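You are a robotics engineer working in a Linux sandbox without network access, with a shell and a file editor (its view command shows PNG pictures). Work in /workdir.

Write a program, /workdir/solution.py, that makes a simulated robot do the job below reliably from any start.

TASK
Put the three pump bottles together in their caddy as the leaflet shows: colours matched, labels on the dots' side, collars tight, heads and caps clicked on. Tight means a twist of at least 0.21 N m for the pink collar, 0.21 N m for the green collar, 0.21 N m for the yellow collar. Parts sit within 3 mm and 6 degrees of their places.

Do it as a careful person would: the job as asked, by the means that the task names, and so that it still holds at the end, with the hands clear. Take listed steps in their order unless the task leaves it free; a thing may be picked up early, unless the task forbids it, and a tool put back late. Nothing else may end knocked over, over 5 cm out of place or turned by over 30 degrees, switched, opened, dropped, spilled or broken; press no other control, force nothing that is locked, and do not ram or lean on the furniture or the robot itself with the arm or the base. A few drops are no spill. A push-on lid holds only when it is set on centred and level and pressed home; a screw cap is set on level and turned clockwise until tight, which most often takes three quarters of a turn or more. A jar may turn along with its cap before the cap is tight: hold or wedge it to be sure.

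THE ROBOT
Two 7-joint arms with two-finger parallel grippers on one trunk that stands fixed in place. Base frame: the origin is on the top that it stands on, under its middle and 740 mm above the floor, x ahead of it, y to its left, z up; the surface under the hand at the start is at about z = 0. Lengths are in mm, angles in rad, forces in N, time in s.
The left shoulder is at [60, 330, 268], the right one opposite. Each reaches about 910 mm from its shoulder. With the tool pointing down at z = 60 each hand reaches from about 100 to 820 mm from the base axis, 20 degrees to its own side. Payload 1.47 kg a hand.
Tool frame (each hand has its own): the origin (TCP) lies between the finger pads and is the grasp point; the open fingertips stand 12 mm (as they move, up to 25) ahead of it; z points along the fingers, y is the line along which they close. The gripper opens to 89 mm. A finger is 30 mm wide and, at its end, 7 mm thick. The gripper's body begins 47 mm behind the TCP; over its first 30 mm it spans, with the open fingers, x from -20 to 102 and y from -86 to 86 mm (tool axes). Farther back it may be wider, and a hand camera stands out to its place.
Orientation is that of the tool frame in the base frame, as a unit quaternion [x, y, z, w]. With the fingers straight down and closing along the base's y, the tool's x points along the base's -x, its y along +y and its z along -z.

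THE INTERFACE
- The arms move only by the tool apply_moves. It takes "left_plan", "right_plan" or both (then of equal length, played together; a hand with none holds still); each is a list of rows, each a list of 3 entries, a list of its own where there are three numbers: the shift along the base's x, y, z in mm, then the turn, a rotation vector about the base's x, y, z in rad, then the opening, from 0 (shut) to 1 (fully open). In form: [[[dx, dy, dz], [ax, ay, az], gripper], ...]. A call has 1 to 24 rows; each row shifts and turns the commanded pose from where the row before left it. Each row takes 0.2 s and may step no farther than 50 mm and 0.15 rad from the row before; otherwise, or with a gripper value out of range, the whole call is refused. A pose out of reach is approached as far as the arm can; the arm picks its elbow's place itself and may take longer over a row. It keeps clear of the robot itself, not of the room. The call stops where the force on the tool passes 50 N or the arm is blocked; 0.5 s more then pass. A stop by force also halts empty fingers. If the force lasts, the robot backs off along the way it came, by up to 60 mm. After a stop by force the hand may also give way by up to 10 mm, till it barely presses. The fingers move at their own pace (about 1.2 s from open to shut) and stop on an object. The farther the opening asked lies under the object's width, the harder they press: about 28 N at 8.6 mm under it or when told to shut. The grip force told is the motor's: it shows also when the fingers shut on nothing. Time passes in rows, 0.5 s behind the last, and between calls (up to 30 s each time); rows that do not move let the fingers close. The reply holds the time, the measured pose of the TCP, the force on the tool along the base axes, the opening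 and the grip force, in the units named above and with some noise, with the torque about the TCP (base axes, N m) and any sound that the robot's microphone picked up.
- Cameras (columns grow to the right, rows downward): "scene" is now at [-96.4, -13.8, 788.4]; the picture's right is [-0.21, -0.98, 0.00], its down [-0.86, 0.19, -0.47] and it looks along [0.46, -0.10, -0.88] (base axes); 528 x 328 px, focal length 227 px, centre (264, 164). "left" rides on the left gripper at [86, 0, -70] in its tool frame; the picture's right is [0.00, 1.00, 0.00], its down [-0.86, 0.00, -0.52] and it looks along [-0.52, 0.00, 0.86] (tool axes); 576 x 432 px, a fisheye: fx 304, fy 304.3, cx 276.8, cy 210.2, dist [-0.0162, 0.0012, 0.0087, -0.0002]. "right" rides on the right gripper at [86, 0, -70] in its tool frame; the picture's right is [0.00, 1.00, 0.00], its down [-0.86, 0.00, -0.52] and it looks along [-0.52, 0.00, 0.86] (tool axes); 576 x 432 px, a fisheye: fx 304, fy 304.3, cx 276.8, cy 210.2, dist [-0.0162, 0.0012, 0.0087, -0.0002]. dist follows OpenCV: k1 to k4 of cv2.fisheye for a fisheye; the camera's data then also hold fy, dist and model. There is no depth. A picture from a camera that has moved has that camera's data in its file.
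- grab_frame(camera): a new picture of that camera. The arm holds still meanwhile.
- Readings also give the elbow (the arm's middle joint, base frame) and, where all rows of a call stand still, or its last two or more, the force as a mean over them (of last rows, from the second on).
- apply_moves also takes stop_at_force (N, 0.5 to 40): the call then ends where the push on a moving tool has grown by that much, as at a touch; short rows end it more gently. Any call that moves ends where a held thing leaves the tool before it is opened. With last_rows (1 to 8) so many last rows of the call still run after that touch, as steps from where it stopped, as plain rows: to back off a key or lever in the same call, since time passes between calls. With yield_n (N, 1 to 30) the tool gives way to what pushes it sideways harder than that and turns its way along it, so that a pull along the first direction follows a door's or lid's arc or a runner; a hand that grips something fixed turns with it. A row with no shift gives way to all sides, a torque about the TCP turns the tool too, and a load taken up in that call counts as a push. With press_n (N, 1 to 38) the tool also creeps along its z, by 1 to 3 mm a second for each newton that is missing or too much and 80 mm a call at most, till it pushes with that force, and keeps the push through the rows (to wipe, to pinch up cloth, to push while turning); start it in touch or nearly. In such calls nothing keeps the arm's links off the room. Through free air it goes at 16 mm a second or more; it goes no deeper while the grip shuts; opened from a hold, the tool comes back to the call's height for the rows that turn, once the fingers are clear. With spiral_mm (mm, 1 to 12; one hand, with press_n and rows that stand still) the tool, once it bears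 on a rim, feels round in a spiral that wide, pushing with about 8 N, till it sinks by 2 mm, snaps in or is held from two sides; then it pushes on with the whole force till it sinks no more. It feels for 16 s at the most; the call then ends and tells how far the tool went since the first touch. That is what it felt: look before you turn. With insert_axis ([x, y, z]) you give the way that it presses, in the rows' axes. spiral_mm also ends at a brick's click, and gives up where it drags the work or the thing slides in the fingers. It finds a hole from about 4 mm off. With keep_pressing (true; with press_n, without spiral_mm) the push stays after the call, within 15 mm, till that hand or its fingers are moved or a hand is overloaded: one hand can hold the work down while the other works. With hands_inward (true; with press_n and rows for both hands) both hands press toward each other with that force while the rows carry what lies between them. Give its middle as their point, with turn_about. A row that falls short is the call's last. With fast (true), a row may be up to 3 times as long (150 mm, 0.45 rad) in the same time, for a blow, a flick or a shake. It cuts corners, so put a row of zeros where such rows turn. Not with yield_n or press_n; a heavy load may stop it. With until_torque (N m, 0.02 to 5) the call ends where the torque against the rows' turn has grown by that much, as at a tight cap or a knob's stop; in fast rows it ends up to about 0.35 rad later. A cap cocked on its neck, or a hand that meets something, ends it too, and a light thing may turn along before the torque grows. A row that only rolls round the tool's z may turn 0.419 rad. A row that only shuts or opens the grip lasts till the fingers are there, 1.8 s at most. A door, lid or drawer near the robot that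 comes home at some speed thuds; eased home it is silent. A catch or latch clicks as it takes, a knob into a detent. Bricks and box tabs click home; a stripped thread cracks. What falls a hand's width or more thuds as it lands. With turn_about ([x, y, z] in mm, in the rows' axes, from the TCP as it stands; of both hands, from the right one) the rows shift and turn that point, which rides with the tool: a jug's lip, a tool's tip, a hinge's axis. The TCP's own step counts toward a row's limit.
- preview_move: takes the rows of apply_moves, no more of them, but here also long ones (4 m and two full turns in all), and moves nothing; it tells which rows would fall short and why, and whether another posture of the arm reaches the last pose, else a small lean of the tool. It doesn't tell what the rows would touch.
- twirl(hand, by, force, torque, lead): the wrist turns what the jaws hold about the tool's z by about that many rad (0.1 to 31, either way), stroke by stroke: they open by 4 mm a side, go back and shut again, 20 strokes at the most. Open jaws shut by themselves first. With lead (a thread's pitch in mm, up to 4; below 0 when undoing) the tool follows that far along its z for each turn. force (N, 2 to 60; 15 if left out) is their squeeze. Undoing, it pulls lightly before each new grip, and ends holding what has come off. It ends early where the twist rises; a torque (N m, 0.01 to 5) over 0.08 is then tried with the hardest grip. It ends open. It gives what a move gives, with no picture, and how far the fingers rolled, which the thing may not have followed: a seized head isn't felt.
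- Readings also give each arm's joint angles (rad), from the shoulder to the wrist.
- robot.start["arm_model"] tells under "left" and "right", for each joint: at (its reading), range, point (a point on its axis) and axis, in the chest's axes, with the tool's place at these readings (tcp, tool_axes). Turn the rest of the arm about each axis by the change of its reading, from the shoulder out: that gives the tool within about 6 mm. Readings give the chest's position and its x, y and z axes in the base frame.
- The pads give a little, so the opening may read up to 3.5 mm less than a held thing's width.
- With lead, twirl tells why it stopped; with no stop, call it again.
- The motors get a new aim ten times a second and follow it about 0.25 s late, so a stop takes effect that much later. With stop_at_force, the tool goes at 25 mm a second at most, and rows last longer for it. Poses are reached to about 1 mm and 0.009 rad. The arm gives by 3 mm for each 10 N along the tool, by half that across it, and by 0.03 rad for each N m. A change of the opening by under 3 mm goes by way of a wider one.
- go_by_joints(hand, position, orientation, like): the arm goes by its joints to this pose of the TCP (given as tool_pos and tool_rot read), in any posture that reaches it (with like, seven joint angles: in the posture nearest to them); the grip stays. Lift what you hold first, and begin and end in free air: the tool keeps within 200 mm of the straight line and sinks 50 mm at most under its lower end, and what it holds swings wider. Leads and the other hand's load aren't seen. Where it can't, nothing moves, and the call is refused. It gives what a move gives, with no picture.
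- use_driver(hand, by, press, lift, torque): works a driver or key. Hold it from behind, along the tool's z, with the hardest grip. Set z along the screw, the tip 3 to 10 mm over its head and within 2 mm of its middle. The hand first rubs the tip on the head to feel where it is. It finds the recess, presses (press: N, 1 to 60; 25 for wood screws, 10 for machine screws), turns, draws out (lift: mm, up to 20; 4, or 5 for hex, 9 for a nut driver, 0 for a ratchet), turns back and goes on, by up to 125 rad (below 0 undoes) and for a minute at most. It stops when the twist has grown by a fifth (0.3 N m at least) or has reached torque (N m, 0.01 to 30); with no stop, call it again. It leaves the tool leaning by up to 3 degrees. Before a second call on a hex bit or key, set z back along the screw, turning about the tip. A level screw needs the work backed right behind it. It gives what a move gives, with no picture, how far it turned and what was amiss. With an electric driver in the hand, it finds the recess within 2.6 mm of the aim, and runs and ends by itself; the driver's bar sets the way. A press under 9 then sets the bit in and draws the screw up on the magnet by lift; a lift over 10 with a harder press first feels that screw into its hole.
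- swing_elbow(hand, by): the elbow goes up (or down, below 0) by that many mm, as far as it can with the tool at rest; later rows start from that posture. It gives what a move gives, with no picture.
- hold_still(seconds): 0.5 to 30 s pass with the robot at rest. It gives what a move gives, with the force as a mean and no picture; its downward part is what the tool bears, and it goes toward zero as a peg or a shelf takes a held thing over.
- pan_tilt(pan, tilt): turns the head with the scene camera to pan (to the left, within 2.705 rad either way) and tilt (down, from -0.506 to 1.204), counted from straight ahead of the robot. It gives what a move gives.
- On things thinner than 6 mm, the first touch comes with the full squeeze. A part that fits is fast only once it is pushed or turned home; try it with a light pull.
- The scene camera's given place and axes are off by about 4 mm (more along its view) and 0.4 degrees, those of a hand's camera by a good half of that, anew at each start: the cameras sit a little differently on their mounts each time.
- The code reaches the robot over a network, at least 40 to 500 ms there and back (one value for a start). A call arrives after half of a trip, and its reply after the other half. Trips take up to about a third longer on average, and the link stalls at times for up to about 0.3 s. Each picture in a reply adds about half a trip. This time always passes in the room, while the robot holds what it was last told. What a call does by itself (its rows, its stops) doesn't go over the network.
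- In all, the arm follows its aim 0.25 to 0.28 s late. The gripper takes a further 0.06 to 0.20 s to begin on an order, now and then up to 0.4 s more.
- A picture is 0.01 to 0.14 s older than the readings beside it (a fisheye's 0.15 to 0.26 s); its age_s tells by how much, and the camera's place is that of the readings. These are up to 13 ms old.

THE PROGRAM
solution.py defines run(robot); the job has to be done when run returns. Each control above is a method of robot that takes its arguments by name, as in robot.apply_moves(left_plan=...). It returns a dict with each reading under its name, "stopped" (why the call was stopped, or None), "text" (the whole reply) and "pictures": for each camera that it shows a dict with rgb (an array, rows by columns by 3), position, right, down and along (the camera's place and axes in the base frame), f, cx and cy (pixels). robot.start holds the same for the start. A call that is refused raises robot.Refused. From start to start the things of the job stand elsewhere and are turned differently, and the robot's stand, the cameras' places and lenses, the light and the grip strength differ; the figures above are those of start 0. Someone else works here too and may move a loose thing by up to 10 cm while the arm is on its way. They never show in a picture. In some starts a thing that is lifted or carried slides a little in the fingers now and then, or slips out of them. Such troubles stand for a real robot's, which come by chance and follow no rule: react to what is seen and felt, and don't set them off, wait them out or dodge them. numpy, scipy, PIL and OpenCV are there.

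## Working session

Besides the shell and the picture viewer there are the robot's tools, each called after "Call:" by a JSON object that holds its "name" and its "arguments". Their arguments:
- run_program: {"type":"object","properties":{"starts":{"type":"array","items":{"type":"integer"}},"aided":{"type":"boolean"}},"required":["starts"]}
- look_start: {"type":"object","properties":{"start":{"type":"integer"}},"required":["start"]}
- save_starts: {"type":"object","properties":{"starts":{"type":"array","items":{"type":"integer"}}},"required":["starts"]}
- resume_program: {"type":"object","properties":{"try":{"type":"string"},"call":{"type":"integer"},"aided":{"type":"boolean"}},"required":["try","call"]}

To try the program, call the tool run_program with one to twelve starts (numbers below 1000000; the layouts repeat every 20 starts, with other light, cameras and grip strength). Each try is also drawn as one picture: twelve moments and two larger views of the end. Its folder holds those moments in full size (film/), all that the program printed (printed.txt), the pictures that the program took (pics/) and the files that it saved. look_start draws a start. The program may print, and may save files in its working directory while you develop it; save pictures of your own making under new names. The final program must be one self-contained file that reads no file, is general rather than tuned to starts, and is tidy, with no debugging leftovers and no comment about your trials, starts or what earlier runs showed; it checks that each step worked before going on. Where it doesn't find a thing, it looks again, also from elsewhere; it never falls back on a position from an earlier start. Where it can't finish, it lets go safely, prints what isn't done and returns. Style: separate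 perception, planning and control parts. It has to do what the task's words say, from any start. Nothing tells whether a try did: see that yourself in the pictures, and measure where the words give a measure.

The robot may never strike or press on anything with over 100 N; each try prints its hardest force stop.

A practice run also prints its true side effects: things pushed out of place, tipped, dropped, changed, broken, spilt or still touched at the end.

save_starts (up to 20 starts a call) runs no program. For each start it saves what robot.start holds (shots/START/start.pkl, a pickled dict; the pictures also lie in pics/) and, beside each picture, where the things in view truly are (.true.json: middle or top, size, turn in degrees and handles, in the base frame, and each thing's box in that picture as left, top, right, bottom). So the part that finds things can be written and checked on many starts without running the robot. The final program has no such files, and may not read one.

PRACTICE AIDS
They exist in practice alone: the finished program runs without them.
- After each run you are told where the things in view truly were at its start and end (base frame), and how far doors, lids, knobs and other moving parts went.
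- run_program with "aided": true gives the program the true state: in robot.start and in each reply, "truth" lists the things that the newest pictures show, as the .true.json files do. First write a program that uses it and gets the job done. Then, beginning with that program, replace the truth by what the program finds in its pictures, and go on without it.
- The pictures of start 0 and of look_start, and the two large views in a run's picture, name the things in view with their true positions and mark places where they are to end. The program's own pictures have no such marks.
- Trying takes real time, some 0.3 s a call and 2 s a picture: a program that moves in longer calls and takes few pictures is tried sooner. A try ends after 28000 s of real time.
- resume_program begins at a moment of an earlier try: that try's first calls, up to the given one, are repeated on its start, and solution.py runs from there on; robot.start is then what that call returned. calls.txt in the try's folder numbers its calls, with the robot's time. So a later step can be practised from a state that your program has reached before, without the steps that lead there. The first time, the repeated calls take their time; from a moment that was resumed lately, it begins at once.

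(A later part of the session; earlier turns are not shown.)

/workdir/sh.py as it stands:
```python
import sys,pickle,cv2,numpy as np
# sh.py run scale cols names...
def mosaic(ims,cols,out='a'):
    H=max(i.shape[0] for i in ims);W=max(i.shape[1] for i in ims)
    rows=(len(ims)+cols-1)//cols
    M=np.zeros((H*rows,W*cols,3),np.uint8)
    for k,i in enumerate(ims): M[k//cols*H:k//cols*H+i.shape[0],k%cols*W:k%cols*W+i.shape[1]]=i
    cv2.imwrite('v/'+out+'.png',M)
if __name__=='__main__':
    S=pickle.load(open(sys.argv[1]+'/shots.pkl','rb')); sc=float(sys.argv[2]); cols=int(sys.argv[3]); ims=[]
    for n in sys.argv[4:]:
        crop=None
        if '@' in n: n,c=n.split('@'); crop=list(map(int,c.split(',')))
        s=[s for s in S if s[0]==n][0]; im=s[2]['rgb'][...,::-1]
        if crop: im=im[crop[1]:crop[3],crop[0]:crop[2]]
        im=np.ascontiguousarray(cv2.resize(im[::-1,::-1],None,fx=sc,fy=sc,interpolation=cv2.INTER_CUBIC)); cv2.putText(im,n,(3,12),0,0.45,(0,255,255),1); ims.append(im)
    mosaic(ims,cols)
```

```bash
cd /workdir; sed -n 1,470p src/c_perception.py
```

```text
# ======================================================================================
# Perception
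# ======================================================================================

EDGE_BIAS = 0.4  # px by which a coloured outline shows inside its true place
EDGE_NOISE = 0.45  # px
NO_MATCH, FAIR_FIT, GOOD_FIT = 0.22, 0.38, 0.52  # shares of an outline that lie on edges in the pictures

# What is expected of a pose: it is near the anchor, with these spreads of shift and turn along the axes.
Prior = namedtuple("Prior", "anchor axes spread")
Edges = namedtuple("Edges", "points normals offsets expected")
# quality is the share of an outline that lies on edges, lead tells how surely the part's sides are told
# apart, and merit ranks rival fits.
Fit = namedtuple("Fit", "merit quality lead pose")
NO_FIT = Fit(0.0, 0.0, 0.0, None)
# By how much a part stands above its seat, leans, and is turned about the vertical.
Offset = namedtuple("Offset", "height lean turn")


def layer(logs, name):
    """Brightness or the strength of a colour, from log RGB values relative to the table's."""
    if name == "luma":
        return logs.mean(-1)
    red, blue = logs[..., 0] - logs[..., 1], logs[..., 2] - logs[..., 1]
    if name == "pink":
        return np.maximum(0.88 * red + 0.47 * blue, 0)
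    if name == "green":
        return np.maximum(-0.9 * red - 0.2 * blue, 0)
    if name == "yellow":
        return np.maximum(-0.9 * blue - 1.35 * abs(red), 0)
    return np.clip(0.55 * red - 0.83 * blue, 0, 0.25)


class Camera:
    """What is learnt about a hand's camera: how it sits on its mount, and the table's colour in it."""

    def __init__(self):
        self.offset = np.eye(4)
        self.balance(np.full(3, 110.0))

    def balance(self, table_colour):
        levels = np.arange(256)[:, None, None] / table_colour
        self.logs = np.log(0.92 * levels + 0.08).astype(np.float32)


class View:
    """A picture from a hand's camera, with the robot's shape when it was taken."""

    def __init__(self, picture, camera, robot_solid, number):
        self.image = np.ascontiguousarray(picture["rgb"], np.uint8)
        self.camera, self.robot_solid, self.number = camera, robot_solid, number
        axes = np.column_stack([picture["right"], picture["down"], picture["along"]])
        self.told_pose = make_pose(picture["position"], Rotation.from_matrix(axes).as_matrix())
        self.focal = np.array([picture["f"], picture["fy"]])
        self.centre = np.array([picture["cx"], picture["cy"]])
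        self.distortion = np.append(np.asarray(picture["dist"])[::-1], 1.0)

    @property
    def pose(self):
        return self.told_pose @ self.camera.offset

    @property
    def eye(self):
        return self.pose[:3, 3]

    def project(self, points):
        """The pixels of the points, and which of them fall into the usable part of the picture."""
        local = to_inner(self.pose, points)
        radius = np.hypot(local[..., 0], local[..., 1]) + 1e-9
        angle = np.arctan2(radius, local[..., 2])
        scale = angle * np.polyval(self.distortion, np.minimum(angle, 1.3) ** 2) / radius
        pixels = local[..., :2] * scale[..., None] * self.focal + self.centre
        inside = (abs(pixels - [288, 193]) < [282, 187]).all(-1) & (angle < 1.0)
        return pixels, inside

    def rays(self, pixels):
        flat = (pixels - self.centre) / self.focal
        radius = norm(flat) + 1e-9
        angle = radius
        for _ in range(5):
            angle = radius / np.polyval(self.distortion, angle ** 2)
        local = np.concatenate([flat * (np.sin(angle) / radius)[..., None], np.cos(angle)[..., None]], -1)
        return local @ self.pose[:3, :3].T

    def colours(self, pixels):
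        """RGB values at a two-dimensional array of pixels."""
        return cv2.remap(self.image, pixels.astype(np.float32), None, cv2.INTER_LINEAR)

    def layer(self, name, colours=None):
        return layer(cv2.LUT(self.image if colours is None else colours, self.camera.logs), name)

    def free_pixels(self, solid):
        """A coarse mask of the pixels that do not show the solid."""
        height, width = self.image.shape[:2]
        columns, rows = np.meshgrid(np.arange(4, width, 8), np.arange(4, height, 8))
        ends = self.eye + self.rays(np.column_stack([columns.ravel(), rows.ravel()]))
        free = np.isinf(solid.first_hit(self.eye, ends, 2.0)).reshape(rows.shape)
        return cv2.resize(free.astype(np.float32), (width, height))

    def cover(self, things):
        """A mask of the pixels that the things take up."""
        mask = np.zeros(self.image.shape[:2], np.uint8)
        for thing in things:
            for block in thing.shape.blocks:
                pixels, inside = self.project(to_outer(thing.pose, block.corners))
                if inside.any():
                    cv2.fillConvexPoly(mask, cv2.convexHull(pixels.round().astype(np.int32)), 1)
        return cv2.dilate(mask, np.ones((5, 5), np.uint8)) > 0


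def vote(evidence, points, doubt=0.6):
    """The weighted mean of image values at the points, over (view, values, weights) triples."""
    total, weight = np.zeros(points.shape[:-1]), np.full(points.shape[:-1], doubt)
    for view, values, weights in evidence:
        pixels, inside = view.project(points)
        columns, rows = (pixels[inside] + 0.5).astype(int).T
        total[inside] += values[rows, columns] * weights[rows, columns]
        weight[inside] += weights[rows, columns]
    return total / weight


def peaks(scores, count, spacing):
    """The indices of the highest local maxima."""
    indices = np.argwhere(scores >= ndimage.maximum_filter(scores, spacing))
    return [tuple(index) for index in indices[np.argsort(-scores[tuple(indices.T)])[:count]]]


# ---- Outlines and edges --------------------------------------------------------------

def outline(thing, view):
    """Points on the thing's outline, their outward normals, which are white, and which have it behind them."""
    shape, eye = thing.shape, to_inner(thing.pose, view.eye)
    axes = axes_along(shape.middle - eye)
    step = np.clip(shape.size * view.focal[0] / norm(shape.middle - eye) / 16, 1.5, 5)
    points, tangents, white, backed = [], [], [], []
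    for index, (block, vertices) in enumerate(zip(shape.contours, shape.contour_vertices)):
        flat = (vertices - eye) @ axes
        flat = flat[:, :2] / np.maximum(flat[:, 2:], 20) * view.focal[0]
        starts = cv2.convexHull(flat.astype(np.float32), returnPoints=False)[:, 0]
        ends = np.roll(starts, -1)
        lengths = norm(flat[ends] - flat[starts]) + 1e-9
        marks = np.arange(0, lengths.sum(), step)
        sides = np.minimum(np.searchsorted(lengths.cumsum(), marks, "right"), len(starts) - 1)
        along = vertices[ends[sides]] - vertices[starts[sides]]
        found = vertices[ends[sides]] - along * ((lengths.cumsum()[sides] - marks) / lengths[sides])[:, None]
        hits = np.full(len(found), np.inf)
        if shape.contours is shape.blocks and len(shape.blocks) > 1:
            others = shape.solid.only([not other.white and other is not block for other in shape.blocks])
            hits = others.first_hit(eye, found, -0.8 if block.white else 0.2)
        keep = hits > 0.999 if block.white else np.isinf(hits)
        points.append(found[keep])
        tangents.append(along[keep])
        white.append(np.full(keep.sum(), block.white))
        backed.append(np.isfinite(hits[keep]))
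    points = np.vstack(points)
    normals = unit(np.cross(np.vstack(tangents), points - eye))
    return to_outer(thing.pose, points), normals @ thing.pose[:3, :3].T, np.concatenate(white), np.concatenate(backed)


def find_edges(thing, view, others, twins, reach):
    """Looks for the thing's outline within reach (px) of where it is expected.

    Points behind other things are left out. White points count only against the thing's own colour,
    coloured ones only against anything else.
    The normals come back scaled to px per mm, the offsets in px.
    """
    points, normals, white, backed = outline(thing, view)
    eye = view.eye
    pixels, usable = view.project(points)
    usable &= others.first_hit(eye, points, 0.5) > 1
    usable &= view.robot_solid.first_hit(eye, points, 0.5) > 1
    if white.any():
        backed |= np.isfinite(twins.first_hit(eye, points, -0.8))
    usable &= np.where(white, backed, np.isinf(twins.first_hit(eye, points, 0.8)))
    points, normals, white, pixels = points[usable], normals[usable], white[usable], pixels[usable]
    if not len(points):
        return Edges(points, normals, np.zeros(0), 0)
    scale = view.focal[0] / norm(points - eye)
    outward = view.project(points + normals / scale[:, None])[0] - pixels
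    steps = np.arange(-reach - 4, reach + 4.1, 0.5)
    colours = view.colours(pixels[:, None] + steps[:, None] * outward[:, None])
    if thing.colour:
        values = view.layer(thing.colour, colours) * np.where(white, -0.6, 1)[:, None]
        contrast = (values[:, 3:-13] + values[:, 5:-11] - values[:, 11:-5] - values[:, 13:-3]) / 2
        least = 0.35 * thing.shape.tint * np.where(white, 0.4, 1)
    else:
        values = view.layer("luma", colours)
        contrast, least = abs(values[:, 6:-10] - values[:, 10:-6]), 0.07
    best = (contrast * (1 - 0.4 * (steps[8:-8] / reach) ** 2)).argmax(1)
    rows = np.arange(len(points))
    window = colours[rows[:, None], best[:, None] + np.arange(2, 15)].astype(float)
    inner, outer = window[:, :2].mean(1), window[:, -2:].mean(1)
    step = inner - outer
    share = ((window - outer[:, None]) * step[:, None]).sum(2) / (norm(step)[:, None] ** 2 + 1e-6)
    fine = (np.clip(share, -0.2, 1.2)[:, 1:-1].sum(1) - 5.5) * 0.5
    found = (contrast[rows, best] > least) & (abs(fine) < 1.6) & (norm(step) > 7)
    offsets = steps[best + 8] + fine + (EDGE_BIAS * ~white if thing.colour else 0)
    return Edges(points[found], (normals * scale[:, None])[found], offsets[found], len(points))


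def edge_weights(edges, thing):
    """How much each edge counts; many points on one outline are not independent."""
    weight = min(1, thing.shape.size ** 0.5 * 4 / max(edges.expected, 1)) / EDGE_NOISE ** 2
    return np.full(len(edges.offsets), weight)


def edge_slopes(edges, pivot):
    """How the edges' places change with a shift and a turn about the pivot."""
    return np.hstack([edges.normals, np.cross(edges.points - pivot, edges.normals)])


def robust_step(slopes, offsets, weights, stiffness, pull, tolerance):
    """Weighted least squares with a prior, giving way to outliers."""
    step = np.zeros(len(pull))
    for _ in range(4):
        weighted = slopes.T * weights / (1 + ((offsets - slopes @ step) / tolerance) ** 2) ** 2
        step = np.linalg.solve(weighted @ slopes + stiffness, weighted @ offsets + stiffness @ pull)
    return step


def loose_prior(pose, shift=15.0, angle=0.3):
    return Prior(pose, np.eye(3), [shift] * 3 + [angle] * 3)


def upright_prior(pose):
    """The prior for something that stands on the table."""
    anchor = make_pose(pose[:3, 3] * [1, 1, 0], turn(Z * heading(pose[:3, 0])))
    return Prior(anchor, np.eye(3), [15, 15, 0.1, 0.002, 0.002, 0.3])


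# ---- Candidate poses -----------------------------------------------------------------

def trial_rotations(kind):
    """Ways that a part may stand, lean or lie, grouped by tilt."""
    spins = circle(24)[:6] if kind == "bottle" else [0]
    groups = [[turn(Z * spin) for spin in spins]]
    for tilts, ways in [([25, 47, 68], circle(24))] + [([90], ways) for ways in circle(24).reshape(2, 4, 3).swapaxes(0, 1)]:
        groups.append([turn(Z * way) @ turn(Y * math.radians(tilt)) for tilt in tilts for way in ways.flat])
    return groups


def template(shape, step):
    """Points inside and just outside the coloured blocks, relative to the middle, with their weights."""
    solid = shape.solid.only([not block.white for block in shape.blocks])
    span = np.arange(-80, 80, step)
    points = lattice(span, span, span).reshape(-1, 3)
    distances = solid.distance(points + shape.middle)
    pick = np.random.default_rng(0).permutation
    core = pick(points[(distances < -1) & (distances > -3 * step)])[:120]
    shell = pick(points[(distances > step) & (distances < 2.6 * step)])[:120]
    return np.vstack([core, shell]), np.repeat([1 / len(core), -0.7 / len(shell)], [len(core), len(shell)])


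def match_template(evidence, thing, place, supports):
    """The best poses near a place, one for each group of tilts, from where the colour fills space."""
    shape = thing.shape
    step, roam = (4.0, 7) if shape.size > 30 and thing.kind != "pump" else (2.5, 5)
    points, weights = template(shape, step)
    reach = math.ceil(norm(points).max() / step) + 1
    trials = [[(rotation, support - ((shape.vertices - shape.middle) @ rotation[2]).min())
               for rotation in group for support in supports(rotation)] for group in trial_rotations(thing.kind)]
    heights = [height for group in trials for _, height in group]
    span = np.arange(-reach - roam, reach + roam + 1) * step
    levels = np.arange(min(heights) - reach * step, max(heights) + (reach + 1) * step, step)
    volume = vote(evidence, lattice(place[0] + span, place[1] + span, levels))
    strides = np.array(volume.strides) // volume.itemsize
    shifts = lattice(np.arange(-roam, roam + 1), np.arange(-roam, roam + 1), [0]).reshape(-1, 3)
    bases = ((shifts + [reach + roam, reach + roam, 0]) @ strides).astype(int)
    matches = []
    for group in filter(None, trials):
        best = []
        for rotation, height in group:
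            cells = np.round((points @ rotation.T + (height - levels[0]) * Z) / step).astype(int) @ strides
            scores = volume.ravel()[bases[:, None] + cells] @ weights
            middle = [place[0], place[1], height] + shifts[scores.argmax()] * step
            best.append((scores.max(), make_pose(middle - rotation @ shape.middle, rotation)))
        matches.append(max(best, key=lambda match: match[0]))
    return matches


def triangulate_features(views):
    """Points in space at which the pictures show the same small pattern."""
    detector, matcher = cv2.SIFT_create(700, contrastThreshold=0.02), cv2.BFMatcher()
    features = []
    for view in views:
        spots, codes = detector.detectAndCompute(cv2.cvtColor(view.image, cv2.COLOR_RGB2GRAY), None)
        if len(spots) > 10:
            features.append((view.eye, view.rays(np.array([spot.pt for spot in spots])), codes))
    points = [np.zeros((0, 3))]
    for (eye_a, rays_a, codes_a), (eye_b, rays_b, codes_b) in itertools.combinations(features, 2):
        pairs = [(first.queryIdx, first.trainIdx) for first, second in matcher.knnMatch(codes_a, codes_b, 2)
                 if first.distance < 0.8 * second.distance]
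        if not pairs:
            continue
        a, b = rays_a[[pair[0] for pair in pairs]], rays_b[[pair[1] for pair in pairs]]
        across = np.cross(a, b)
        range_a = (np.cross(eye_b - eye_a, b) * across).sum(1) / (norm(across) ** 2 + 1e-9)
        gap = abs(unit(across) @ (eye_b - eye_a))
        points.append((eye_a + a * range_a[:, None])[(gap < 4) & (range_a > 100) & (norm(across) > 0.15)])
    return np.vstack(points)


# ---- The scene -----------------------------------------------------------------------

class Scene:
    """Everything on the table, kept up to date from the hand cameras' pictures."""

    def __init__(self):
        self.cameras = {hand: Camera() for hand in HANDS}
        self.views = []
        self.view_count = 0
        self.table = np.array([[-50.0, -700.0], [630.0, 500.0]])  # opposite corners, cautious till measured
        self.caddy = Thing("caddy")
        self.parts = {(kind, colour): Thing(kind, colour) for kind in STEPS for colour in COLOURS}
        self.boards = []
        self.leaflet, self.rack = Thing("leaflet"), Thing("rack")
        self.post = Thing("post", pose=np.eye(4))

    def add_view(self, hand, picture, robot_solid):
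        view = View(picture, self.cameras[hand], robot_solid, self.view_count)
        self.views = self.views[-44:] + [view]
        self.view_count += 1
        return view

    def table_grid(self, step, z, margin=10.0):
        (near, right), (far, left) = self.table + [[margin], [-margin]]
        return lattice(np.arange(near, far, step), np.arange(right, left, step), [z])[:, :, 0]

    def walls(self):
        """The x of the back wall and the y of the side wall, on the safe side."""
        return self.table[1, 0] - 8, self.table[0, 1] - SIDE_WALL_GAP + 8

    def things(self, without=()):
        """All things whose place is known, except the boards."""
        things = [self.caddy, self.leaflet, self.rack, self.post, *self.parts.values()]
        names = [thing.name for thing in without]
        return [thing for thing in things if thing.pose is not None and thing.name not in names]

    def moved(self, thing, pose):
        """Notes that the earlier pictures no longer hold for the thing."""
        thing.pose, thing.since = pose, self.view_count

    def lose(self, part, place):
        """Notes that the part has to be looked for, beginning at the place."""
        self.moved(part, None)
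        part.last_place = place

    def seat(self, part):
        """The part's pose in the finished set, centred on what it goes onto."""
        seat = self.caddy.pose @ make_pose((POCKETS[part.colour], 0, SEAT_HEIGHTS[part.kind]))
        base = self.parts["pump" if part.kind == "head" else "bottle", part.colour]
        if base.seated and base is not part:
            seat[:2, 3] = base.pose[:2, 3]
        return seat

    def loose_parts(self):
        return [part for part in self.parts.values() if part.pose is not None and not part.seated]

    def foresee(self, part):
        """A copy of the scene in which the parts that come before this one are seated."""
        future = copy.copy(self)
        future.parts = {key: copy.copy(each) for key, each in self.parts.items()}
        for each in itertools.takewhile(lambda each: each.name != part.name, future.parts.values()):
            each.pose, each.seated = future.seat(each), True
        return future

    def views_of(self, thing, count=6):
        """The nearest pictures that show the thing where it is now."""
        middle = thing.middle
        views = [view for view in self.views if view.number >= thing.since and view.project(middle)[1]]
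        return sorted(views, key=lambda view: norm(view.eye - middle))[:count]

    def supports(self, place):
        """The heights of the surfaces on which something near the place may rest."""
        heights = [0.0]
        if any(board.solid.distance(place[None] * [1, 1, 0])[0] < 30 for board in self.boards):
            heights.append(BOARD_HEIGHT)
        if self.caddy.pose is not None and self.caddy.solid.distance(place[None] * [1, 1, 0])[0] < 5:
            heights += [SEAT_HEIGHTS["bottle"], CADDY_HEIGHT]
        return heights

    # -- Fitting outlines to edges

    def edges(self, thing, views, reach):
        others = self.things([thing])
        twins = Solid.union(other.solid for other in others if thing.colour and other.colour == thing.colour)
        boards = [board.shape.solid.at(shifted(board.pose, Z * -1.5)) for board in self.boards]
        solid = Solid.union([other.solid for other in others] + boards)
        return [find_edges(thing, view, solid, twins, reach) for view in views]

    def fit(self, jobs, reaches, calibrate=False):
        """Moves things, and if asked the cameras too, till their outlines lie on edges in the pictures.

        Each job is a thing with its views and its prior.
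        """
        cameras = list(self.cameras.values()) if calibrate else []
        size = 6 * (len(jobs) + len(cameras))
        for reach in reaches:
            stiffness, pull, rows = np.zeros((size, size)), np.zeros(size), []
            for index, (thing, views, prior) in enumerate(jobs):
                own = slice(6 * index, 6 * index + 6)
                axes = np.kron(np.eye(2), prior.axes)
                stiffness[own, own] = axes / np.square(prior.spread) @ axes.T
                pull[own] = np.concatenate([to_outer(prior.anchor, thing.shape.middle) - thing.middle,
                                            difference(prior.anchor, thing.pose)[1]])
                for view, edges in zip(views, self.edges(thing, views, reach)):
                    slopes = np.zeros((len(edges.offsets), size))
                    slopes[:, own] = edge_slopes(edges, thing.middle)
                    if calibrate:
                        start = 6 * (len(jobs) + cameras.index(view.camera))
                        to_camera = np.kron(np.eye(2), view.pose[:3, :3])
                        slopes[:, start:start + 6] = -edge_slopes(edges, view.eye) @ to_camera
                    rows.append((slopes, edges.offsets, edge_weights(edges, thing)))
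            for index, camera in enumerate(cameras, len(jobs)):
                own = slice(6 * index, 6 * index + 6)
                stiffness[own, own] = np.diag(np.repeat([3.0, 0.005], 3) ** -2)
                pull[own] = np.concatenate(difference(np.eye(4), camera.offset))
            if not rows:
                return
            step = robust_step(*map(np.concatenate, zip(*rows)), stiffness, pull, 0.5 + reach / 2).reshape(-1, 6)
            for (thing, _, _), change in zip(jobs, step):
                thing.pose = shifted(turned(thing.pose, change[3:], thing.middle), change[:3])
            for camera, change in zip(cameras, step[len(jobs):]):
                camera.offset = camera.offset @ make_pose(change[:3], turn(change[3:]))

    def quality(self, thing, views):
        """The share of the thing's visible outline that lies on edges in the pictures."""
        edges = self.edges(thing, views, 3)
        on_edge = sum(np.exp(-(each.offsets / 1.3) ** 2).sum() for each in edges)
        return on_edge / (sum(each.expected for each in edges) + 5)

    def mark_score(self, thing, pose, views, marks=None):
        """How well the pictures show labels, nozzles, rims and holes where this pose puts them."""
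        others = Solid.union(other.solid for other in self.things([thing]))
        body = thing.shape.solid.only([0]).at(pose)
        score = 0.0
        for mark in marks or thing.shape.marks:
            name = thing.colour if mark.layer == "tint" else mark.layer
            points = to_outer(pose, mark.points)
            total, weight = 0.0, 0.04
            for view in views:
                pixels, seen = view.project(points)
                towards = view.eye - points
                if mark.normals is None:
                    weights = np.isinf(body.first_hit(view.eye, points, 1.5)) * 1.0
                else:
                    weights = np.maximum((mark.normals @ pose[:3, :3].T * unit(towards)).sum(1) - 0.2, 0)
                weights *= seen * (250 / norm(towards)) ** 2
                if not weights.any():
                    continue
                weights *= Solid.union([others, view.robot_solid]).first_hit(view.eye, points) > 1
                values = view.layer(name, view.colours(pixels[None]))[0]
                if mark.reference is not None:
                    reference = view.project(to_outer(pose, mark.reference))[0]
                    values = values - view.layer(name, view.colours(reference[None]))[0]
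                total += (weights * np.clip(values - mark.threshold, -0.25, 0.25)).mean()
                weight += weights.mean()
            score += mark.gain * total / weight
        return score

    def label_score(self, bottle, pose, views):
        return self.mark_score(bottle, pose, views, bottle.shape.marks[:1])

    def choose_lookalike(self, thing):
        """Turns the thing to the one among its like poses that its marks speak for.

        Gives their score, and its lead over the best pose that is turned clearly otherwise.
        """
```

```bash
cd /workdir; sed -n 470,883p src/c_perception.py
```

```text
        """
        views = self.views_of(thing, 30 if thing.kind == "bottle" else 4)
        poses = [thing.pose @ lookalike for lookalike in thing.shape.lookalikes]
        scores = [self.mark_score(thing, pose, views) + 0.4 * (pose[2, 2] > 0.5) for pose in poses]
        thing.pose = poses[np.argmax(scores)]
        rivals = [score for score, pose in zip(scores, poses) if np.trace(pose[:3, :3].T @ thing.pose[:3, :3]) < 2.2]
        return max(scores), max(scores) - max(rivals, default=-1.0)

    def resting_heights(self, thing, place, rotation):
        """The heights at which the part's lowest point may be; an upright pump can only hang."""
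        if thing.kind == "pump" and rotation[2, 2] > 0.95:
            return [RACK_HEIGHT + thing.shape.vertices[:, 2].min()]
        return self.supports(place) if place[2] < RACK_HEIGHT else []

    def resting_prior(self, thing, lean=0.27, gap=4.5):
        """The prior for a part that stands or lies flat on a surface, if it does within that lean and gap."""
        shape, rotation = thing.shape, thing.pose[:3, :3]
        up = rotation[2]
        lying_round = thing.kind != "bottle" and abs(up[2]) < 0.7
        flat = unit(up * [1, 1, 0]) if lying_round else np.round(up / abs(up).max() * 0.51)
        correction = np.cross(rotation @ flat, Z)
        if norm(correction) > lean:
            return None
        pose = turned(thing.pose, correction, thing.middle)
        solid_vertices = shape.blocks[0].corners if thing.kind == "head" else shape.vertices
        bottom = to_outer(pose, solid_vertices)[:, 2].min()
        drop = min((height - bottom for height in self.resting_heights(thing, thing.middle, rotation)),
                   key=abs, default=math.inf)
        if abs(drop) > gap:
            return None
        along = unit(pose[:3, 2] * [1, 1, 0]) if lying_round else X
        axes = np.column_stack([along, np.cross(Z, along), Z])
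        return Prior(shifted(pose, Z * drop), axes, [15, 15, 0.1, 0.3 if lying_round else 0.002, 0.002, 0.3])

    def refine(self, part, reaches=(5, 3, 2)):
        """Fits a loose part to the pictures that show it."""
        views = self.views_of(part)
        sway = 0.01 if part.kind == "pump" and tilt_of(part.pose) < 0.1 else 0.3
        self.fit([(part, views, loose_prior(part.pose, angle=sway))], reaches)
        marks, lead = self.choose_lookalike(part)
        self.fit([(part, views, loose_prior(part.pose, angle=sway))], (2, 2))
        quality, prior = self.quality(part, views), self.resting_prior(part)
        fits = [Fit(quality + 0.05 * marks, quality, lead, part.pose)]
        if prior:
            part.pose = prior.anchor
            self.fit([(part, views, prior)], (3, 2, 2))
            quality = self.quality(part, views)
            fits.append(Fit(quality + 0.05 * marks + 0.08, quality, lead, part.pose))
        best = max(fits, key=lambda fit: fit.merit)
        part.pose = best.pose
        return best

    # -- Finding things

    def evidence(self, thing, views, trust=True):
        """For each view, where it shows the thing's colour and how much each pixel counts.

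        With trust, the other things are taken to be where they were last seen.
        """
        known = [other for other in self.things([thing]) if trust and other.kind not in ("leaflet", "post")]
        twins = [other for other in known if other.colour == thing.colour]
        big = [other.solid for other in self.things() if other.kind in ("leaflet", "post")]
        triples = []
        for view in views:
            values = np.clip(view.layer(thing.colour) / thing.shape.tint * 3 - 0.9, 0, 1)
            weights = view.free_pixels(Solid.union([view.robot_solid, *big])) * ~view.cover(twins)
            triples.append((view, values, weights * np.where(view.cover(known), 0.3 + 0.7 * values, 1)))
        return triples

    def candidate_places(self, thing, evidence, near):
        """The places at which the pictures agree most on a patch of the thing's colour and size."""
        heights = [{"bottle": 25, "cap": 25, "pump": RACK_HEIGHT + 8}.get(thing.kind, 11)]
        if near is not None:
            heights += [CADDY_HEIGHT + 10] + [8] * (thing.kind == "pump")
        radius = {"bottle": 22, "cap": 17, "collar": 13}.get(thing.kind, 7) / 4
        found = []
        for height in heights:
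            grid = self.table_grid(4, height)
            votes = vote(evidence, grid)
            scores = ndimage.gaussian_filter(votes, radius / 2)
            scores -= 0.6 * ndimage.gaussian_filter(votes, radius * 1.8)
            if near is not None:
                scores *= 1 / (1 + (norm((grid - near)[..., :2]) / 400) ** 2)
            found += [(scores[index], grid[index]) for index in peaks(scores, 3, 9)]
        found.sort(key=lambda entry: -entry[0])
        return [place for score, place in found[:3] if score > max(0.08, 0.5 * found[0][0])]

    def find(self, part, near=None):
        """Searches the pictures that still hold for the part, and gives the best fit."""
        fits = [NO_FIT if part.pose is None else self.refine(part)]
        views = [view for view in self.views if view.number >= part.since]
        evidence = self.evidence(part, views)
        matches = []
        for place in self.candidate_places(part, evidence, near):
            shown = [triple for triple in evidence if triple[0].project(place)[1]]
            matches += match_template(shown, part, place,
                                      lambda rotation: self.resting_heights(part, place, rotation))
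        matches.sort(key=lambda match: -match[0])
        for score, pose in matches[:7]:
            if score > 0.75 * matches[0][0]:
                part.pose = pose
                fits.append(self.refine(part, (6, 4, 3, 2)))
        best = max(fits, key=lambda fit: fit.merit)
        if best.pose is not None and best.quality < 0.6 and (part.kind != "pump" or tilt_of(best.pose) > 0.1):
            for twist in np.vstack([np.eye(3), -np.eye(3)]) * [0.2, 0.2, 0.4]:
                part.pose = best.pose @ turned(np.eye(4), twist, part.shape.middle)
                fits.append(self.refine(part, (9, 7, 5, 4, 3, 2)))
            best = max(fits, key=lambda fit: fit.merit)
        part.pose = best.pose if best.quality > FAIR_FIT else None
        return best

    def learn_table_colour(self):
        grid = self.table_grid(12, 0).reshape(-1, 3)
        for camera in self.cameras.values():
            logs = []
            for view in (view for view in self.views if view.camera is camera):
                pixels, seen = view.project(grid)
                seen &= view.robot_solid.first_hit(view.eye, grid) > 1
                logs.append(np.log(view.colours(pixels[None])[0][seen] + 1.0))
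            logs = np.vstack(logs)
            camera.balance(np.exp(np.median(logs - logs[:, 1:2], 0) + np.median(logs[:, 1])))

    def find_table(self):
        """Finds the table's edges, which also tell where the walls are."""
        grid = lattice(np.arange(-260, 860, 4), np.arange(-1060, 860, 4), [0])[:, :, 0]
        evidence = [(view, view.layer("luma"), view.free_pixels(view.robot_solid)) for view in self.views]
        luma = vote(evidence, grid, 0.01)
        corner = grid[0, 0, :2].copy()
        for axis, cells in enumerate((TABLE_SIZE // 4).astype(int)):
            slopes = ndimage.gaussian_filter1d(luma, 1, axis, order=1)
            steps = abs(np.clip(slopes, -0.08, 0.08).mean(1 - axis))
            corner[axis] += 4 * np.argmax(steps[:-cells] + steps[cells:])
        self.table = np.array([corner, corner + TABLE_SIZE])

    def find_leaflet(self):
        """Finds the leaning sheet from its print: the plane that holds most of the raised features."""
        points = triangulate_features(self.views)
        points = points[(points[:, 2] > 25) & (points[:, 2] < 275) & (abs(points[:, 0] - 550) < 250)]
        feet = points - points[:, 2:] * LEAFLET_SHEET[:3, 2] / LEAFLET_SHEET[2, 2]
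        best, best_angle = feet[:0], 0.0
        for angle in np.arange(-0.3, 0.3, 0.01):
            depths = feet @ level(angle)
            for depth in np.arange(300, 700, 3):
                if (abs(depths - depth) < 5).sum() > len(best):
                    best, best_angle = feet[abs(depths - depth) < 5], angle
        if len(best) >= 15:
            axes = turn(Z * best_angle)
            depths, sides = (best @ axes)[:, :2].T
            sides = max((sides[(sides >= start) & (sides < start + 420)] for start in sides), key=len)
            middle = [np.median(depths), (sides.min() + sides.max()) / 2, 0]
            self.leaflet.pose = make_pose(axes @ middle, axes)
            views = self.views_of(self.leaflet, 10)
            play = max(210 - np.ptp(sides) / 2, 4)
            poses = [self.leaflet.pose @ make_pose(Y * side) for side in np.arange(-play, play, 2)]
            self.leaflet.pose = max(poses, key=lambda pose: self.quality(self.leaflet.at(pose), views))

    def caddy_guesses(self, views):
        """Poses of the caddy at which the pictures show the rims of three pockets."""
        evidence = []
        for view in views:
            luma = view.layer("luma")
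            detail = np.clip(luma - cv2.GaussianBlur(luma, (0, 0), 6), -0.2, 0.2)
            evidence.append((view, detail, view.free_pixels(view.robot_solid)))
        grid = self.table_grid(2.5, CADDY_HEIGHT, 60)
        relief = vote(evidence, grid, 1.5).astype(np.float32)
        span = np.arange(-44, 45) * 2.5
        pockets = Solid.of(self.caddy.shape.contours[1:])
        scores = []
        for angle in circle(72)[:36]:
            flat = lattice(span, span, [CADDY_HEIGHT]).reshape(-1, 3) @ turn(Z * angle)
            inside = Solid(pockets.frames, pockets.halves + Z * 50, pockets.radii).distance(flat)
            kernel = (np.sign(inside) * (abs(inside) < 6)).reshape(len(span), -1)
            scores.append(cv2.filter2D(relief, -1, kernel - (kernel != 0) * kernel.sum() / abs(kernel).sum()))
        return [make_pose(grid[row, column] * [1, 1, 0], turn(Z * circle(72)[index]))
                for index, row, column in peaks(np.array(scores), 3, 9)]

    def find_caddy(self):
        """Finds the empty caddy, whichever way round; gives the quality."""
        caddy, results = self.caddy, []
        for caddy.pose in self.caddy_guesses(self.views):
            views = self.views_of(caddy, 8)
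            self.fit([(caddy, views, upright_prior(caddy.pose))], (6, 4, 3))
            results.append((self.quality(caddy, views), caddy.pose))
        quality, caddy.pose = max(results, key=lambda result: result[0])
        return quality

    def dots_score(self, pose):
        """How strongly the pictures show the three dots where this pose of the caddy puts them."""
        score = 0.0
        for colour, x in POCKETS.items():
            dot = to_outer(pose, [[x, -38, 20]])
            others = Solid.union(part.solid for part in self.things([self.caddy]))
            total, weight = 0.0, 0.1
            for view in self.views_of(self.caddy, 20):
                pixels, seen = view.project(dot)
                facing = -pose[:3, 1] @ unit(view.eye - dot[0]) - 0.2
                if seen[0] and facing > 0 and Solid.union([others, view.robot_solid]).first_hit(view.eye, dot) > 1:
                    total += facing * (min(view.layer(colour, view.colours(pixels[None]))[0, 0], 0.3) - 0.1)
                    weight += facing
            score += total / weight
        return score

    def orient_caddy(self):
        """Turns the caddy's frame so that the dots face its -y; gives the lead over the other way."""
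        poses = [self.caddy.pose, self.caddy.pose @ make_pose(rotation=turn(Z * math.pi))]
        scores = [self.dots_score(pose) for pose in poses]
        self.caddy.pose = poses[np.argmax(scores)]
        return abs(scores[0] - scores[1])

    def find_boards(self):
        self.boards = []
        wood = Thing("board", "wood")
        grid = self.table_grid(5, BOARD_HEIGHT)
        votes = vote(self.evidence(wood, self.views), grid)
        scores = ndimage.uniform_filter(votes, 49, mode="constant")
        for index in peaks(scores, 2, 60):
            if scores[index] > 0.35:
                board = Thing("board", "wood", make_pose(grid[index] * [1, 1, 0]))
                self.fit([(board, self.views_of(board, 8), upright_prior(board.pose))], (14, 10, 7, 5, 3, 2))
                self.boards.append(board)

    def find_rack(self):
        """The rack is where the pumps hang in a row; two of them are enough to tell."""
        fits = [self.find(self.parts["pump", colour]) for colour in COLOURS]
        feet = [fit.pose[:3, 3] * [1, 1, 0] for fit in fits if fit.quality > NO_MATCH]
        options = []
        for first, second in itertools.permutations(feet, 2):
            for pitches in (1, 2):
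                if abs(norm(second - first) - pitches * RACK_PITCH) < 7:
                    pose = make_pose(first + (second - first) / pitches, turn(Z * (heading(second - first) + TAU / 4)))
                    rack = self.rack.at(pose)
                    filled = (norm(np.array(feet) - pose[:3, 3]) < RACK_PITCH + 7).sum()
                    options.append((filled + pitches / 20 + self.quality(rack, self.views_of(rack)), pose))
        self.rack.pose = max(options, key=lambda option: option[0], default=(0, None))[1]

    def find_furniture(self):
        """Finds everything but the loose parts; gives the first thing that is missing, if any."""
        if len({view.camera for view in self.views}) < len(self.cameras):
            return self.caddy
        self.learn_table_colour()
        self.find_table()
        if self.find_caddy() > NO_MATCH:
            self.calibrate()
        if self.quality(self.caddy, self.views_of(self.caddy, 8)) < FAIR_FIT:
            return self.caddy
        self.find_table()
        self.find_leaflet()
        self.find_boards()
        self.find_rack()
        return next((thing for thing in (self.rack, self.leaflet) if thing.pose is None), None)

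    def find_parts(self):
        """Finds the loose parts, the big ones first so that they are not mistaken for the small."""
        for kind in ("bottle", "pump", "cap", "collar", "head"):
            for colour in COLOURS:
                part = self.parts[kind, colour]
                if not part.seated:
                    self.find(part, part.last_place)

    def calibrate(self):
        """Learns how the cameras sit on their mounts from the caddy and the parts that rest flat."""
        jobs = [(self.caddy, self.views_of(self.caddy, 24), upright_prior(self.caddy.pose))]
        for part in self.parts.values():
            prior = part.pose is not None and part.kind in ("bottle", "collar") and self.resting_prior(part, 0.02, 1.0)
            if prior:
                jobs.append((part, self.views_of(part, 10), prior))
        self.fit(jobs, (5, 3, 2, 2), calibrate=True)

    # -- Keeping up with changes

    def still_there(self, part, first):
        """Whether the pictures from that number on show the part where it is believed to be.

        None if they do not tell.
        """
        trial = part.at(part.pose)
        trial.since = first
        if sum(edges.expected for edges in self.edges(trial, self.views_of(trial), 2)) < 25:
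            return None
        quality = self.refine(trial, (7, 5, 3, 2)).quality
        if quality > FAIR_FIT:
            return bool(norm(trial.middle - part.middle) < 4)
        return None if quality > NO_MATCH else False

    def update(self, part, first):
        """Fits the part anew, forgetting the pictures before that number if it has moved since."""
        if part.pose is not None:
            part.last_place = part.middle
            if self.still_there(part, first) is False:
                part.since = max(part.since, first)
        return self.find(part, part.last_place)

    def update_neighbours(self, part, place, first):
        """Looks in the newest pictures for other parts near a place that are not where they were."""
        for other in self.loose_parts():
            if other is not part and norm((other.middle - place)[:2]) < 260 and self.still_there(other, first) is False:
                trial = other.at(None)
                trial.since = first
                if self.find(trial, other.middle).quality > GOOD_FIT and norm(trial.middle - other.middle) < 130:
                    other.pose, other.since = trial.pose, first

    def seated_parts(self, kinds=STEPS, colours=COLOURS):
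        return [part for part in self.parts.values() if part.seated and part.kind in kinds and part.colour in colours]

    def follow(self, things, riders, views, reaches=(5, 3, 2), play=1.5, least=NO_MATCH):
        """Shifts and turns upright things as one, with their riders, till they fit the pictures.

        Tells whether one of them then has more than the least quality; if none has, nothing moves.
        """
        poses = [thing.pose for thing in things + riders]
        pivot, stiffness, total = things[0].middle, np.diag(np.array([play, play, 0.3]) ** -2), np.zeros(3)
        for reach in reaches:
            rows = [(edge_slopes(edges, pivot)[:, [0, 1, 5]], edges.offsets, edge_weights(edges, thing))
                    for thing in things for edges in self.edges(thing, views, reach)]
            step = robust_step(*map(np.concatenate, zip(*rows)), stiffness, -total, 0.5 + reach / 2)
            total += step
            for thing in things + riders:
                thing.pose = shifted(turned(thing.pose, Z * step[2], pivot), step * [1, 1, 0])
        if any(self.quality(thing, views) > least for thing in things):
            return True
        for thing, pose in zip(things + riders, poses):
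            thing.pose = pose
        return False

    def follow_set(self, views):
        """Fits the caddy together with its bottles; tells whether the pictures show them."""
        things, riders = [self.caddy] + self.seated_parts(STEPS[:1]), self.seated_parts(STEPS[1:])
        return any(self.follow(things, riders, views, reaches, 15.0, FAIR_FIT)
                   for reaches in ((5, 3, 2), (14, 10, 7, 5, 3, 2)))

    def follow_base(self, part, views):
        """Fits what the part goes onto, within its play in the set; tells whether that is in its place."""
        if part.kind == "bottle":
            self.follow([self.caddy], [], views)
            return True
        bottle, *stack = self.seated_parts(colours=[part.colour])
        in_place = self.follow([bottle], stack, views)
        if part.kind == "head":
            self.follow(stack[:1], [], views, least=FAIR_FIT)
        return in_place

    def is_raised(self, bottle, views):
        """Whether the pictures show a seated bottle well above its seat rather than in it."""
        raised = max(self.quality(bottle.at(shifted(bottle.pose, Z * rise)), views) for rise in range(8, 23))
        return raised > self.quality(bottle, views) + 0.1

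    def place_set(self, pose):
        """Puts the caddy there, with what it holds."""
        shift, rotation = difference(pose, self.caddy.pose)
        for thing in self.seated_parts() + [self.caddy]:
            thing.pose = shifted(turned(thing.pose, Z * rotation[2], self.caddy.middle), shift * [1, 1, 0])

    def find_set(self, first):
        """Finds the caddy anew by its pockets or its bottles, in the pictures from that number on."""
        caddy, old = self.caddy, self.caddy.pose
        caddy.since = first
        views = [view for view in self.views if view.number >= first]
        guesses = [pose if pose[:3, 0] @ old[:3, 0] > 0 else pose @ make_pose(rotation=turn(Z * math.pi))
                   for pose in self.caddy_guesses(views)]
        places = [(POCKETS[bottle.colour], place * [1, 1, 0]) for bottle in self.seated_parts(STEPS[:1])
                  for place in self.candidate_places(bottle, self.evidence(bottle, views, False), bottle.middle)]
        for (x, place), (next_x, next_place) in itertools.combinations(places, 2):
            if next_x > x and abs(norm(next_place - place) - (next_x - x)) < 15:
                along = unit(next_place - place)
                guesses.append(make_pose(place - x * along, turn(Z * heading(along))))
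        results = [(NO_MATCH, old)]
        for guess in [old] + guesses:
            self.place_set(guess)
            nearest = self.views_of(caddy, 8)
            if nearest and self.follow_set(nearest):
                things = [caddy] + self.seated_parts(STEPS[:1])
                results.append((np.mean([self.quality(thing, nearest) for thing in things]), caddy.pose))
        self.place_set(max(results, key=lambda result: result[0])[1])

    def rests_in_seat(self, part):
        """Whether a part that needs no fastening is already where it belongs."""
        shift, rotation = difference(part.pose, self.seat(part))
        angle = tilt_of(part.pose) if part.kind == "pump" else norm(rotation)
        return part.kind in ("bottle", "pump") and norm(shift) < 3 and angle < 0.09

    def seat_offset(self, part, views):
        """The part's Offset from its seat, or None if the pictures do not show it there."""
        seat = self.seat(part)
        trial = part.at(seat)
        spin = 0.15 if part.kind == "head" else 0.01
        self.fit([(trial, views, Prior(seat, np.eye(3), [0.4, 0.4, 6, 0.03, 0.03, spin]))], (12, 8, 5, 3, 2, 2))
        if self.quality(trial, views) < FAIR_FIT:
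            return None
        shift, rotation = difference(trial.pose, seat)
        return Offset(shift[2], norm(rotation[:2]), rotation[2])

    def fit_hold(self, part, tool, hold, view, spin):
        """The part's pose in the tool frame, where it may have slid or have turned about its axis by about spin.

        One camera tells distance poorly, so the part is taken to have stayed put unless the picture speaks against it.
        """
        anchor = tool @ hold
        along = anchor[:3, 2] if abs(hold[1, 2]) < 0.5 else tool[:3, 2]
        axes = np.column_stack([np.cross(tool[:3, 1], along), tool[:3, 1], along])
        slant = norm(np.cross(along, tool[:3, 2]))

        def attempt(slide, across, lengthwise, swing, reaches):
            trial = part.at(shifted(anchor, along * slide))
            self.fit([(trial, [view], Prior(trial.pose, axes, [across, 0.3, lengthwise, 0.006, swing, spin]))], reaches)
            return self.quality(trial, [view]), trial

        firm_quality, firm = attempt(0, 0.8, 0.25, 0.01, (5, 3, 2))
        play = (0.2 if part.kind == "pump" else 1.0) + 5 * slant
        swing = 0.02 + 0.2 * slant * (part.kind not in ("collar", "head"))
        fits = [attempt(0, play, 6, swing, (20, 14, 9, 6, 4, 3, 2))]
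        fits += [attempt(slide, play, 2, swing, (4, 3, 2)) for slide in (-9, -6, -3, 0, 3, 6, 9)]
        free_quality, free = max(fits, key=lambda fit: fit[0])
        slid = free_quality > firm_quality + 0.15 or norm(firm.middle - part.at(anchor).middle) > 1.8
        return inverse(tool) @ (free if slid else firm).pose
```

```bash
cd /workdir; cat lab.py off.py; sed -n '/^51[3-7] /p;/^57[1-3] /p' runs/020_start120/calls.log | cut -c1-250
```

```text
from top import *
import json,glob
def picview(sc,run,n,width=89):
    f=glob.glob(f'{run}/pics/{n:03d}_*.png')[0]; p=json.load(open(f[:-3]+'json')); p['rgb']=cv2.imread(f)[...,::-1]
    h='left' if 'left' in f.split('/')[-1] else 'right'
    T=make_pose(p['position'],Rotation.from_matrix(np.column_stack([p['right'],p['down'],p['along']])).as_matrix())@inverse(CAMERA_MOUNT)
    m=[l for l in open(run+'/calls.log') if l.startswith(f'{n-1} ')]
    if m: width=float(m[0].split(' w ')[1].split()[0])
    pl=Planner(sc,KIN); o=other_hand(h); q=KIN[h].natural(T)
    S=[Solid.of(finger_blocks(width)).at(T),Solid.of(KIN[o].blocks(KIN[o].natural(pl.parks[o]))),Body(89).solid.at(pl.parks[o])]+([Solid.of(KIN[h].blocks(q))] if q is not None else [])
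    v=sc.add_view(h,p,Solid.union(S)); v.name=n; v.tool=T; return v
def picnums(run): return [n for n in sorted(int(f.split('/')[-1].split('_')[0]) for f in glob.glob(run+'/pics/*.png')) if n>0 and glob.glob(f'{run}/pics/{n:03d}_[lr]*.png')]
def surveyed(run,n=16):
    sc=Scene()
    for k in picnums(run)[:n]: picview(sc,run,k)
    sc.learn_table_colour(); return sc
import functools,ast,re
@functools.lru_cache(None)
def _maps(run):
    g=[int(l.split()[0]) for l in open(run+'/calls.txt') if 'grab_frame' in l]
    W={}
    for l in open(run+'/calls.log'):
        if ' w ' in l: W[int(l.split()[0])]=float(l.split(' w ')[1].split()[0])
    return g,picnums(run),W
def byview(sc,run,k,load=None):
    g,p,W=_maps(run); n=p[k]
    f=glob.glob(f'{run}/pics/{n:03d}_*.png')[0]; pic=json.load(open(f[:-3]+'json')); pic['rgb']=cv2.imread(f)[...,::-1]
    h='left' if 'left' in f.split('/')[-1] else 'right'
    T=make_pose(pic['position'],Rotation.from_matrix(np.column_stack([pic['right'],pic['down'],pic['along']])).as_matrix())@inverse(CAMERA_MOUNT)
    pl=Planner(sc,KIN); o=other_hand(h); q=KIN[h].natural(T)
    S=[Solid.of(finger_blocks(W.get(g[k]-1,89))).at(T),Solid.of(KIN[o].blocks(KIN[o].natural(pl.parks[o]))),Body(89).solid.at(pl.parks[o])]+([Solid.of(KIN[h].blocks(q))] if q is not None else [])
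    v=sc.add_view(h,pic,Solid.union(S)); v.name=k; v.tool=T; v.call=g[k]; return v
def viewof(run,call): return int(np.searchsorted(_maps(run)[0],call,'right'))-1
def scene_of(run):
    f='/tmp/u_'+run.split('/')[-1]+'.pkl'
    if os.path.exists(f):
        sc=pickle.load(open(f,'rb'))
        for t in [sc.caddy,sc.rack,sc.leaflet,sc.post,*sc.boards,*sc.parts.values()]: t.shape=SHAPES[t.kind]
        return sc
    sc=Scene()
    for k in range(16): byview(sc,run,k)
    sc.find_furniture(); sc.find_parts()
    for k in range(16,24): byview(sc,run,k)
    sc.calibrate(); sc.orient_caddy(); pickle.dump(sc,open(f,'wb')); return sc
def stage(sc,kind,col):
    for k in STEPS:
        for c in COLOURS:
            p=sc.parts[k,c]
            if (k,c)==(kind,col): return p
            p.pose=sc.seat(p); p.seated=True
def whole(v,text=''):
    im=np.clip(v.image[...,::-1]*1.4,0,255).astype(np.uint8); cv2.putText(im,f'{v.name} #{v.call} {text}',(3,14),0,.5,(0,255,255)); return im
import pickle,time,sys,os
os.environ['OPENBLAS_NUM_THREADS']='1'
exec(''.join(open('/workdir/src/'+f).read() for f in sorted(os.listdir('/workdir/src')) if f[0] in 'abcd' and f.endswith('.py')))
cv2.setNumThreads(1)
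from sh import mosaic
np.set_printoptions(precision=2,suppress=True,linewidth=200)
STARTS=(100,101,103,104,105,106,110,111,112,113,117,119)
_st=pickle.load(open('/workdir/shots/3/start.pkl','rb'))
KIN={h:Kinematics(_st['arm_model'][h],make_pose(_st['chest position'])) for h in HANDS}
TN={'bottle':'bottle','pump':'pump','collar':'collar','head':'pump head','cap':'travel cap'}
def rsolid(r,hand,p):
    S=[]
    for h in HANDS:
        T=make_pose(r[h+'_tool_pos'],Rotation.from_quat(r[h+'_tool_rot']).as_matrix())
        S+=[Solid.of(finger_blocks(r[h+'_grip_width'])+(HAND_BODY+HAND_CAMERA if h!=hand else [])).at(T),Solid.of(KIN[h].blocks(np.array(r[h+'_joint angles'])))]
    return Solid.union(S)
def addv(sc,shots,f):
    for n,h,p,_,r in shots:
        if f(n): v=sc.add_view(h,p,rsolid(r,h,p)); v.name=n
def tcentre(th):
    c={'bottle':[0,0,53],'pump':[0,0,-33.5],'collar':[0,0,9],'head':[0,-3,7.5],'cap':[0,0,32],'caddy':[0,0,20]}[th.kind]; return to_outer(th.pose,c)
def err(th,T):
    t=T.get((th.colour+' '+TN[th.kind]) if th.colour else 'bottle caddy')
    if th.pose is None: return 'LOST',True
    e=tcentre(th)-t['centre']; tl=np.degrees(tilt_of(th.pose))-t['tilt']; y=np.degrees(wrap(heading(th.pose[:3,0])-np.radians(t['yaw']))) if th.kind in('bottle','head','caddy') and t['tilt']<5 else 0
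    return f'{e} tilt {t["tilt"]}{tl:+.0f} yaw{y:+.0f}',(norm(e)>2.2 or abs(tl)>5 or abs(y)>(12 if th.kind=='head' else 3))
def draw(th,v,sc,px=300,reach=3,pad=14):
    P=outline(th,v)[0]; uv=v.project(P)[0]; c=(uv.max(0)+uv.min(0))/2; k=px/(np.ptp(uv,axis=0).max()+pad); A=np.array([[k,0,px/2-k*c[0]],[0,k,px/2-k*c[1]]])
    im=cv2.warpAffine(np.clip(v.image[...,::-1]*1.4,0,255).astype(np.uint8),A,(px,px),flags=cv2.INTER_CUBIC)
    f=lambda uv,col:[cv2.circle(im,(int(round(p[0])),int(round(p[1]))),1,col,-1) for p in uv@A[:,:2].T+A[:,2]]
    f(uv,(255,255,0)); e=sc.edges(th,[v],reach)[0]
    if len(e.offsets): f(v.project(e.points+e.normals/norm(e.normals)[:,None]**2*e.offsets[:,None])[0],(0,0,255))
    cv2.putText(im,f'{th.name} {getattr(v,"name",v.number)}',(3,12),0,.45,(0,255,255)); return im
513 1106.7 apply r 2x[ 2.5  0.6 -3.7]  [152.8, -468.9, 30.9] y-4.38 t0.26 F [-0.2, -0.1, 0.0] M [0.02, -0.02, -0.02] w 31.1   
514 1108.3 apply r 1x[0. 0. 0.]  [152.7, -468.9, 30.9] y-4.38 t0.26 F [0.7, -0.2, 0.5] M [0.03, 0.01, 0.01] w 16.6   
515 1109.2 apply r 1x[ 0.  0. 35.]  [153.7, -469.1, 66.4] y-4.38 t0.26 F [0.3, -0.5, 0.1] M [-0.04, 0.0, 0.0] w 16.6   held [ 4.8  0.3 22.9] 0
516 1115.1 apply r 24x[ 58.1 532.2 133.7]  [208.9, 61.7, 201.2] y-3.71 t0.26 F [0.5, 0.5, 0.7] M [-0.01, -0.01, -0.01] w 16.6   held [ 5.   0.2 22.7] 0
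517 1120.9 apply r 24x[ -56.2 -530.6  -67.7]  [155.4, -466.4, 131.6] y-4.38 t0.27 F [0.5, -0.1, 0.0] M [-0.01, 0.02, -0.01] w 16.6   held [ 4.9 -0.1 23.1] 0
571 1218.6 apply r 1x[0. 0. 0.]  [154.3, -477.8, 29.7] y-1.21 t0.26 F [0.3, 0.5, -0.4] M [0.02, 0.02, 0.03] w 17.1   
572 1219.7 apply r 1x[ 0.  0. 35.]  [155.2, -477.6, 65.5] y-1.21 t0.26 F [0.6, -0.1, 0.1] M [0.03, 0.03, 0.0] w 17.1   held [ 3.   0.1 24.1] 0
573 1226.2 apply r 24x[157.4 430.1 217.4]  [310.6, -48.4, 285.9] y-1.08 t0.26 F [0.2, -0.4, 0.6] M [-0.01, -0.02, -0.02] w 17.1   held [ 3.4 -0.1 24.6] 0
```

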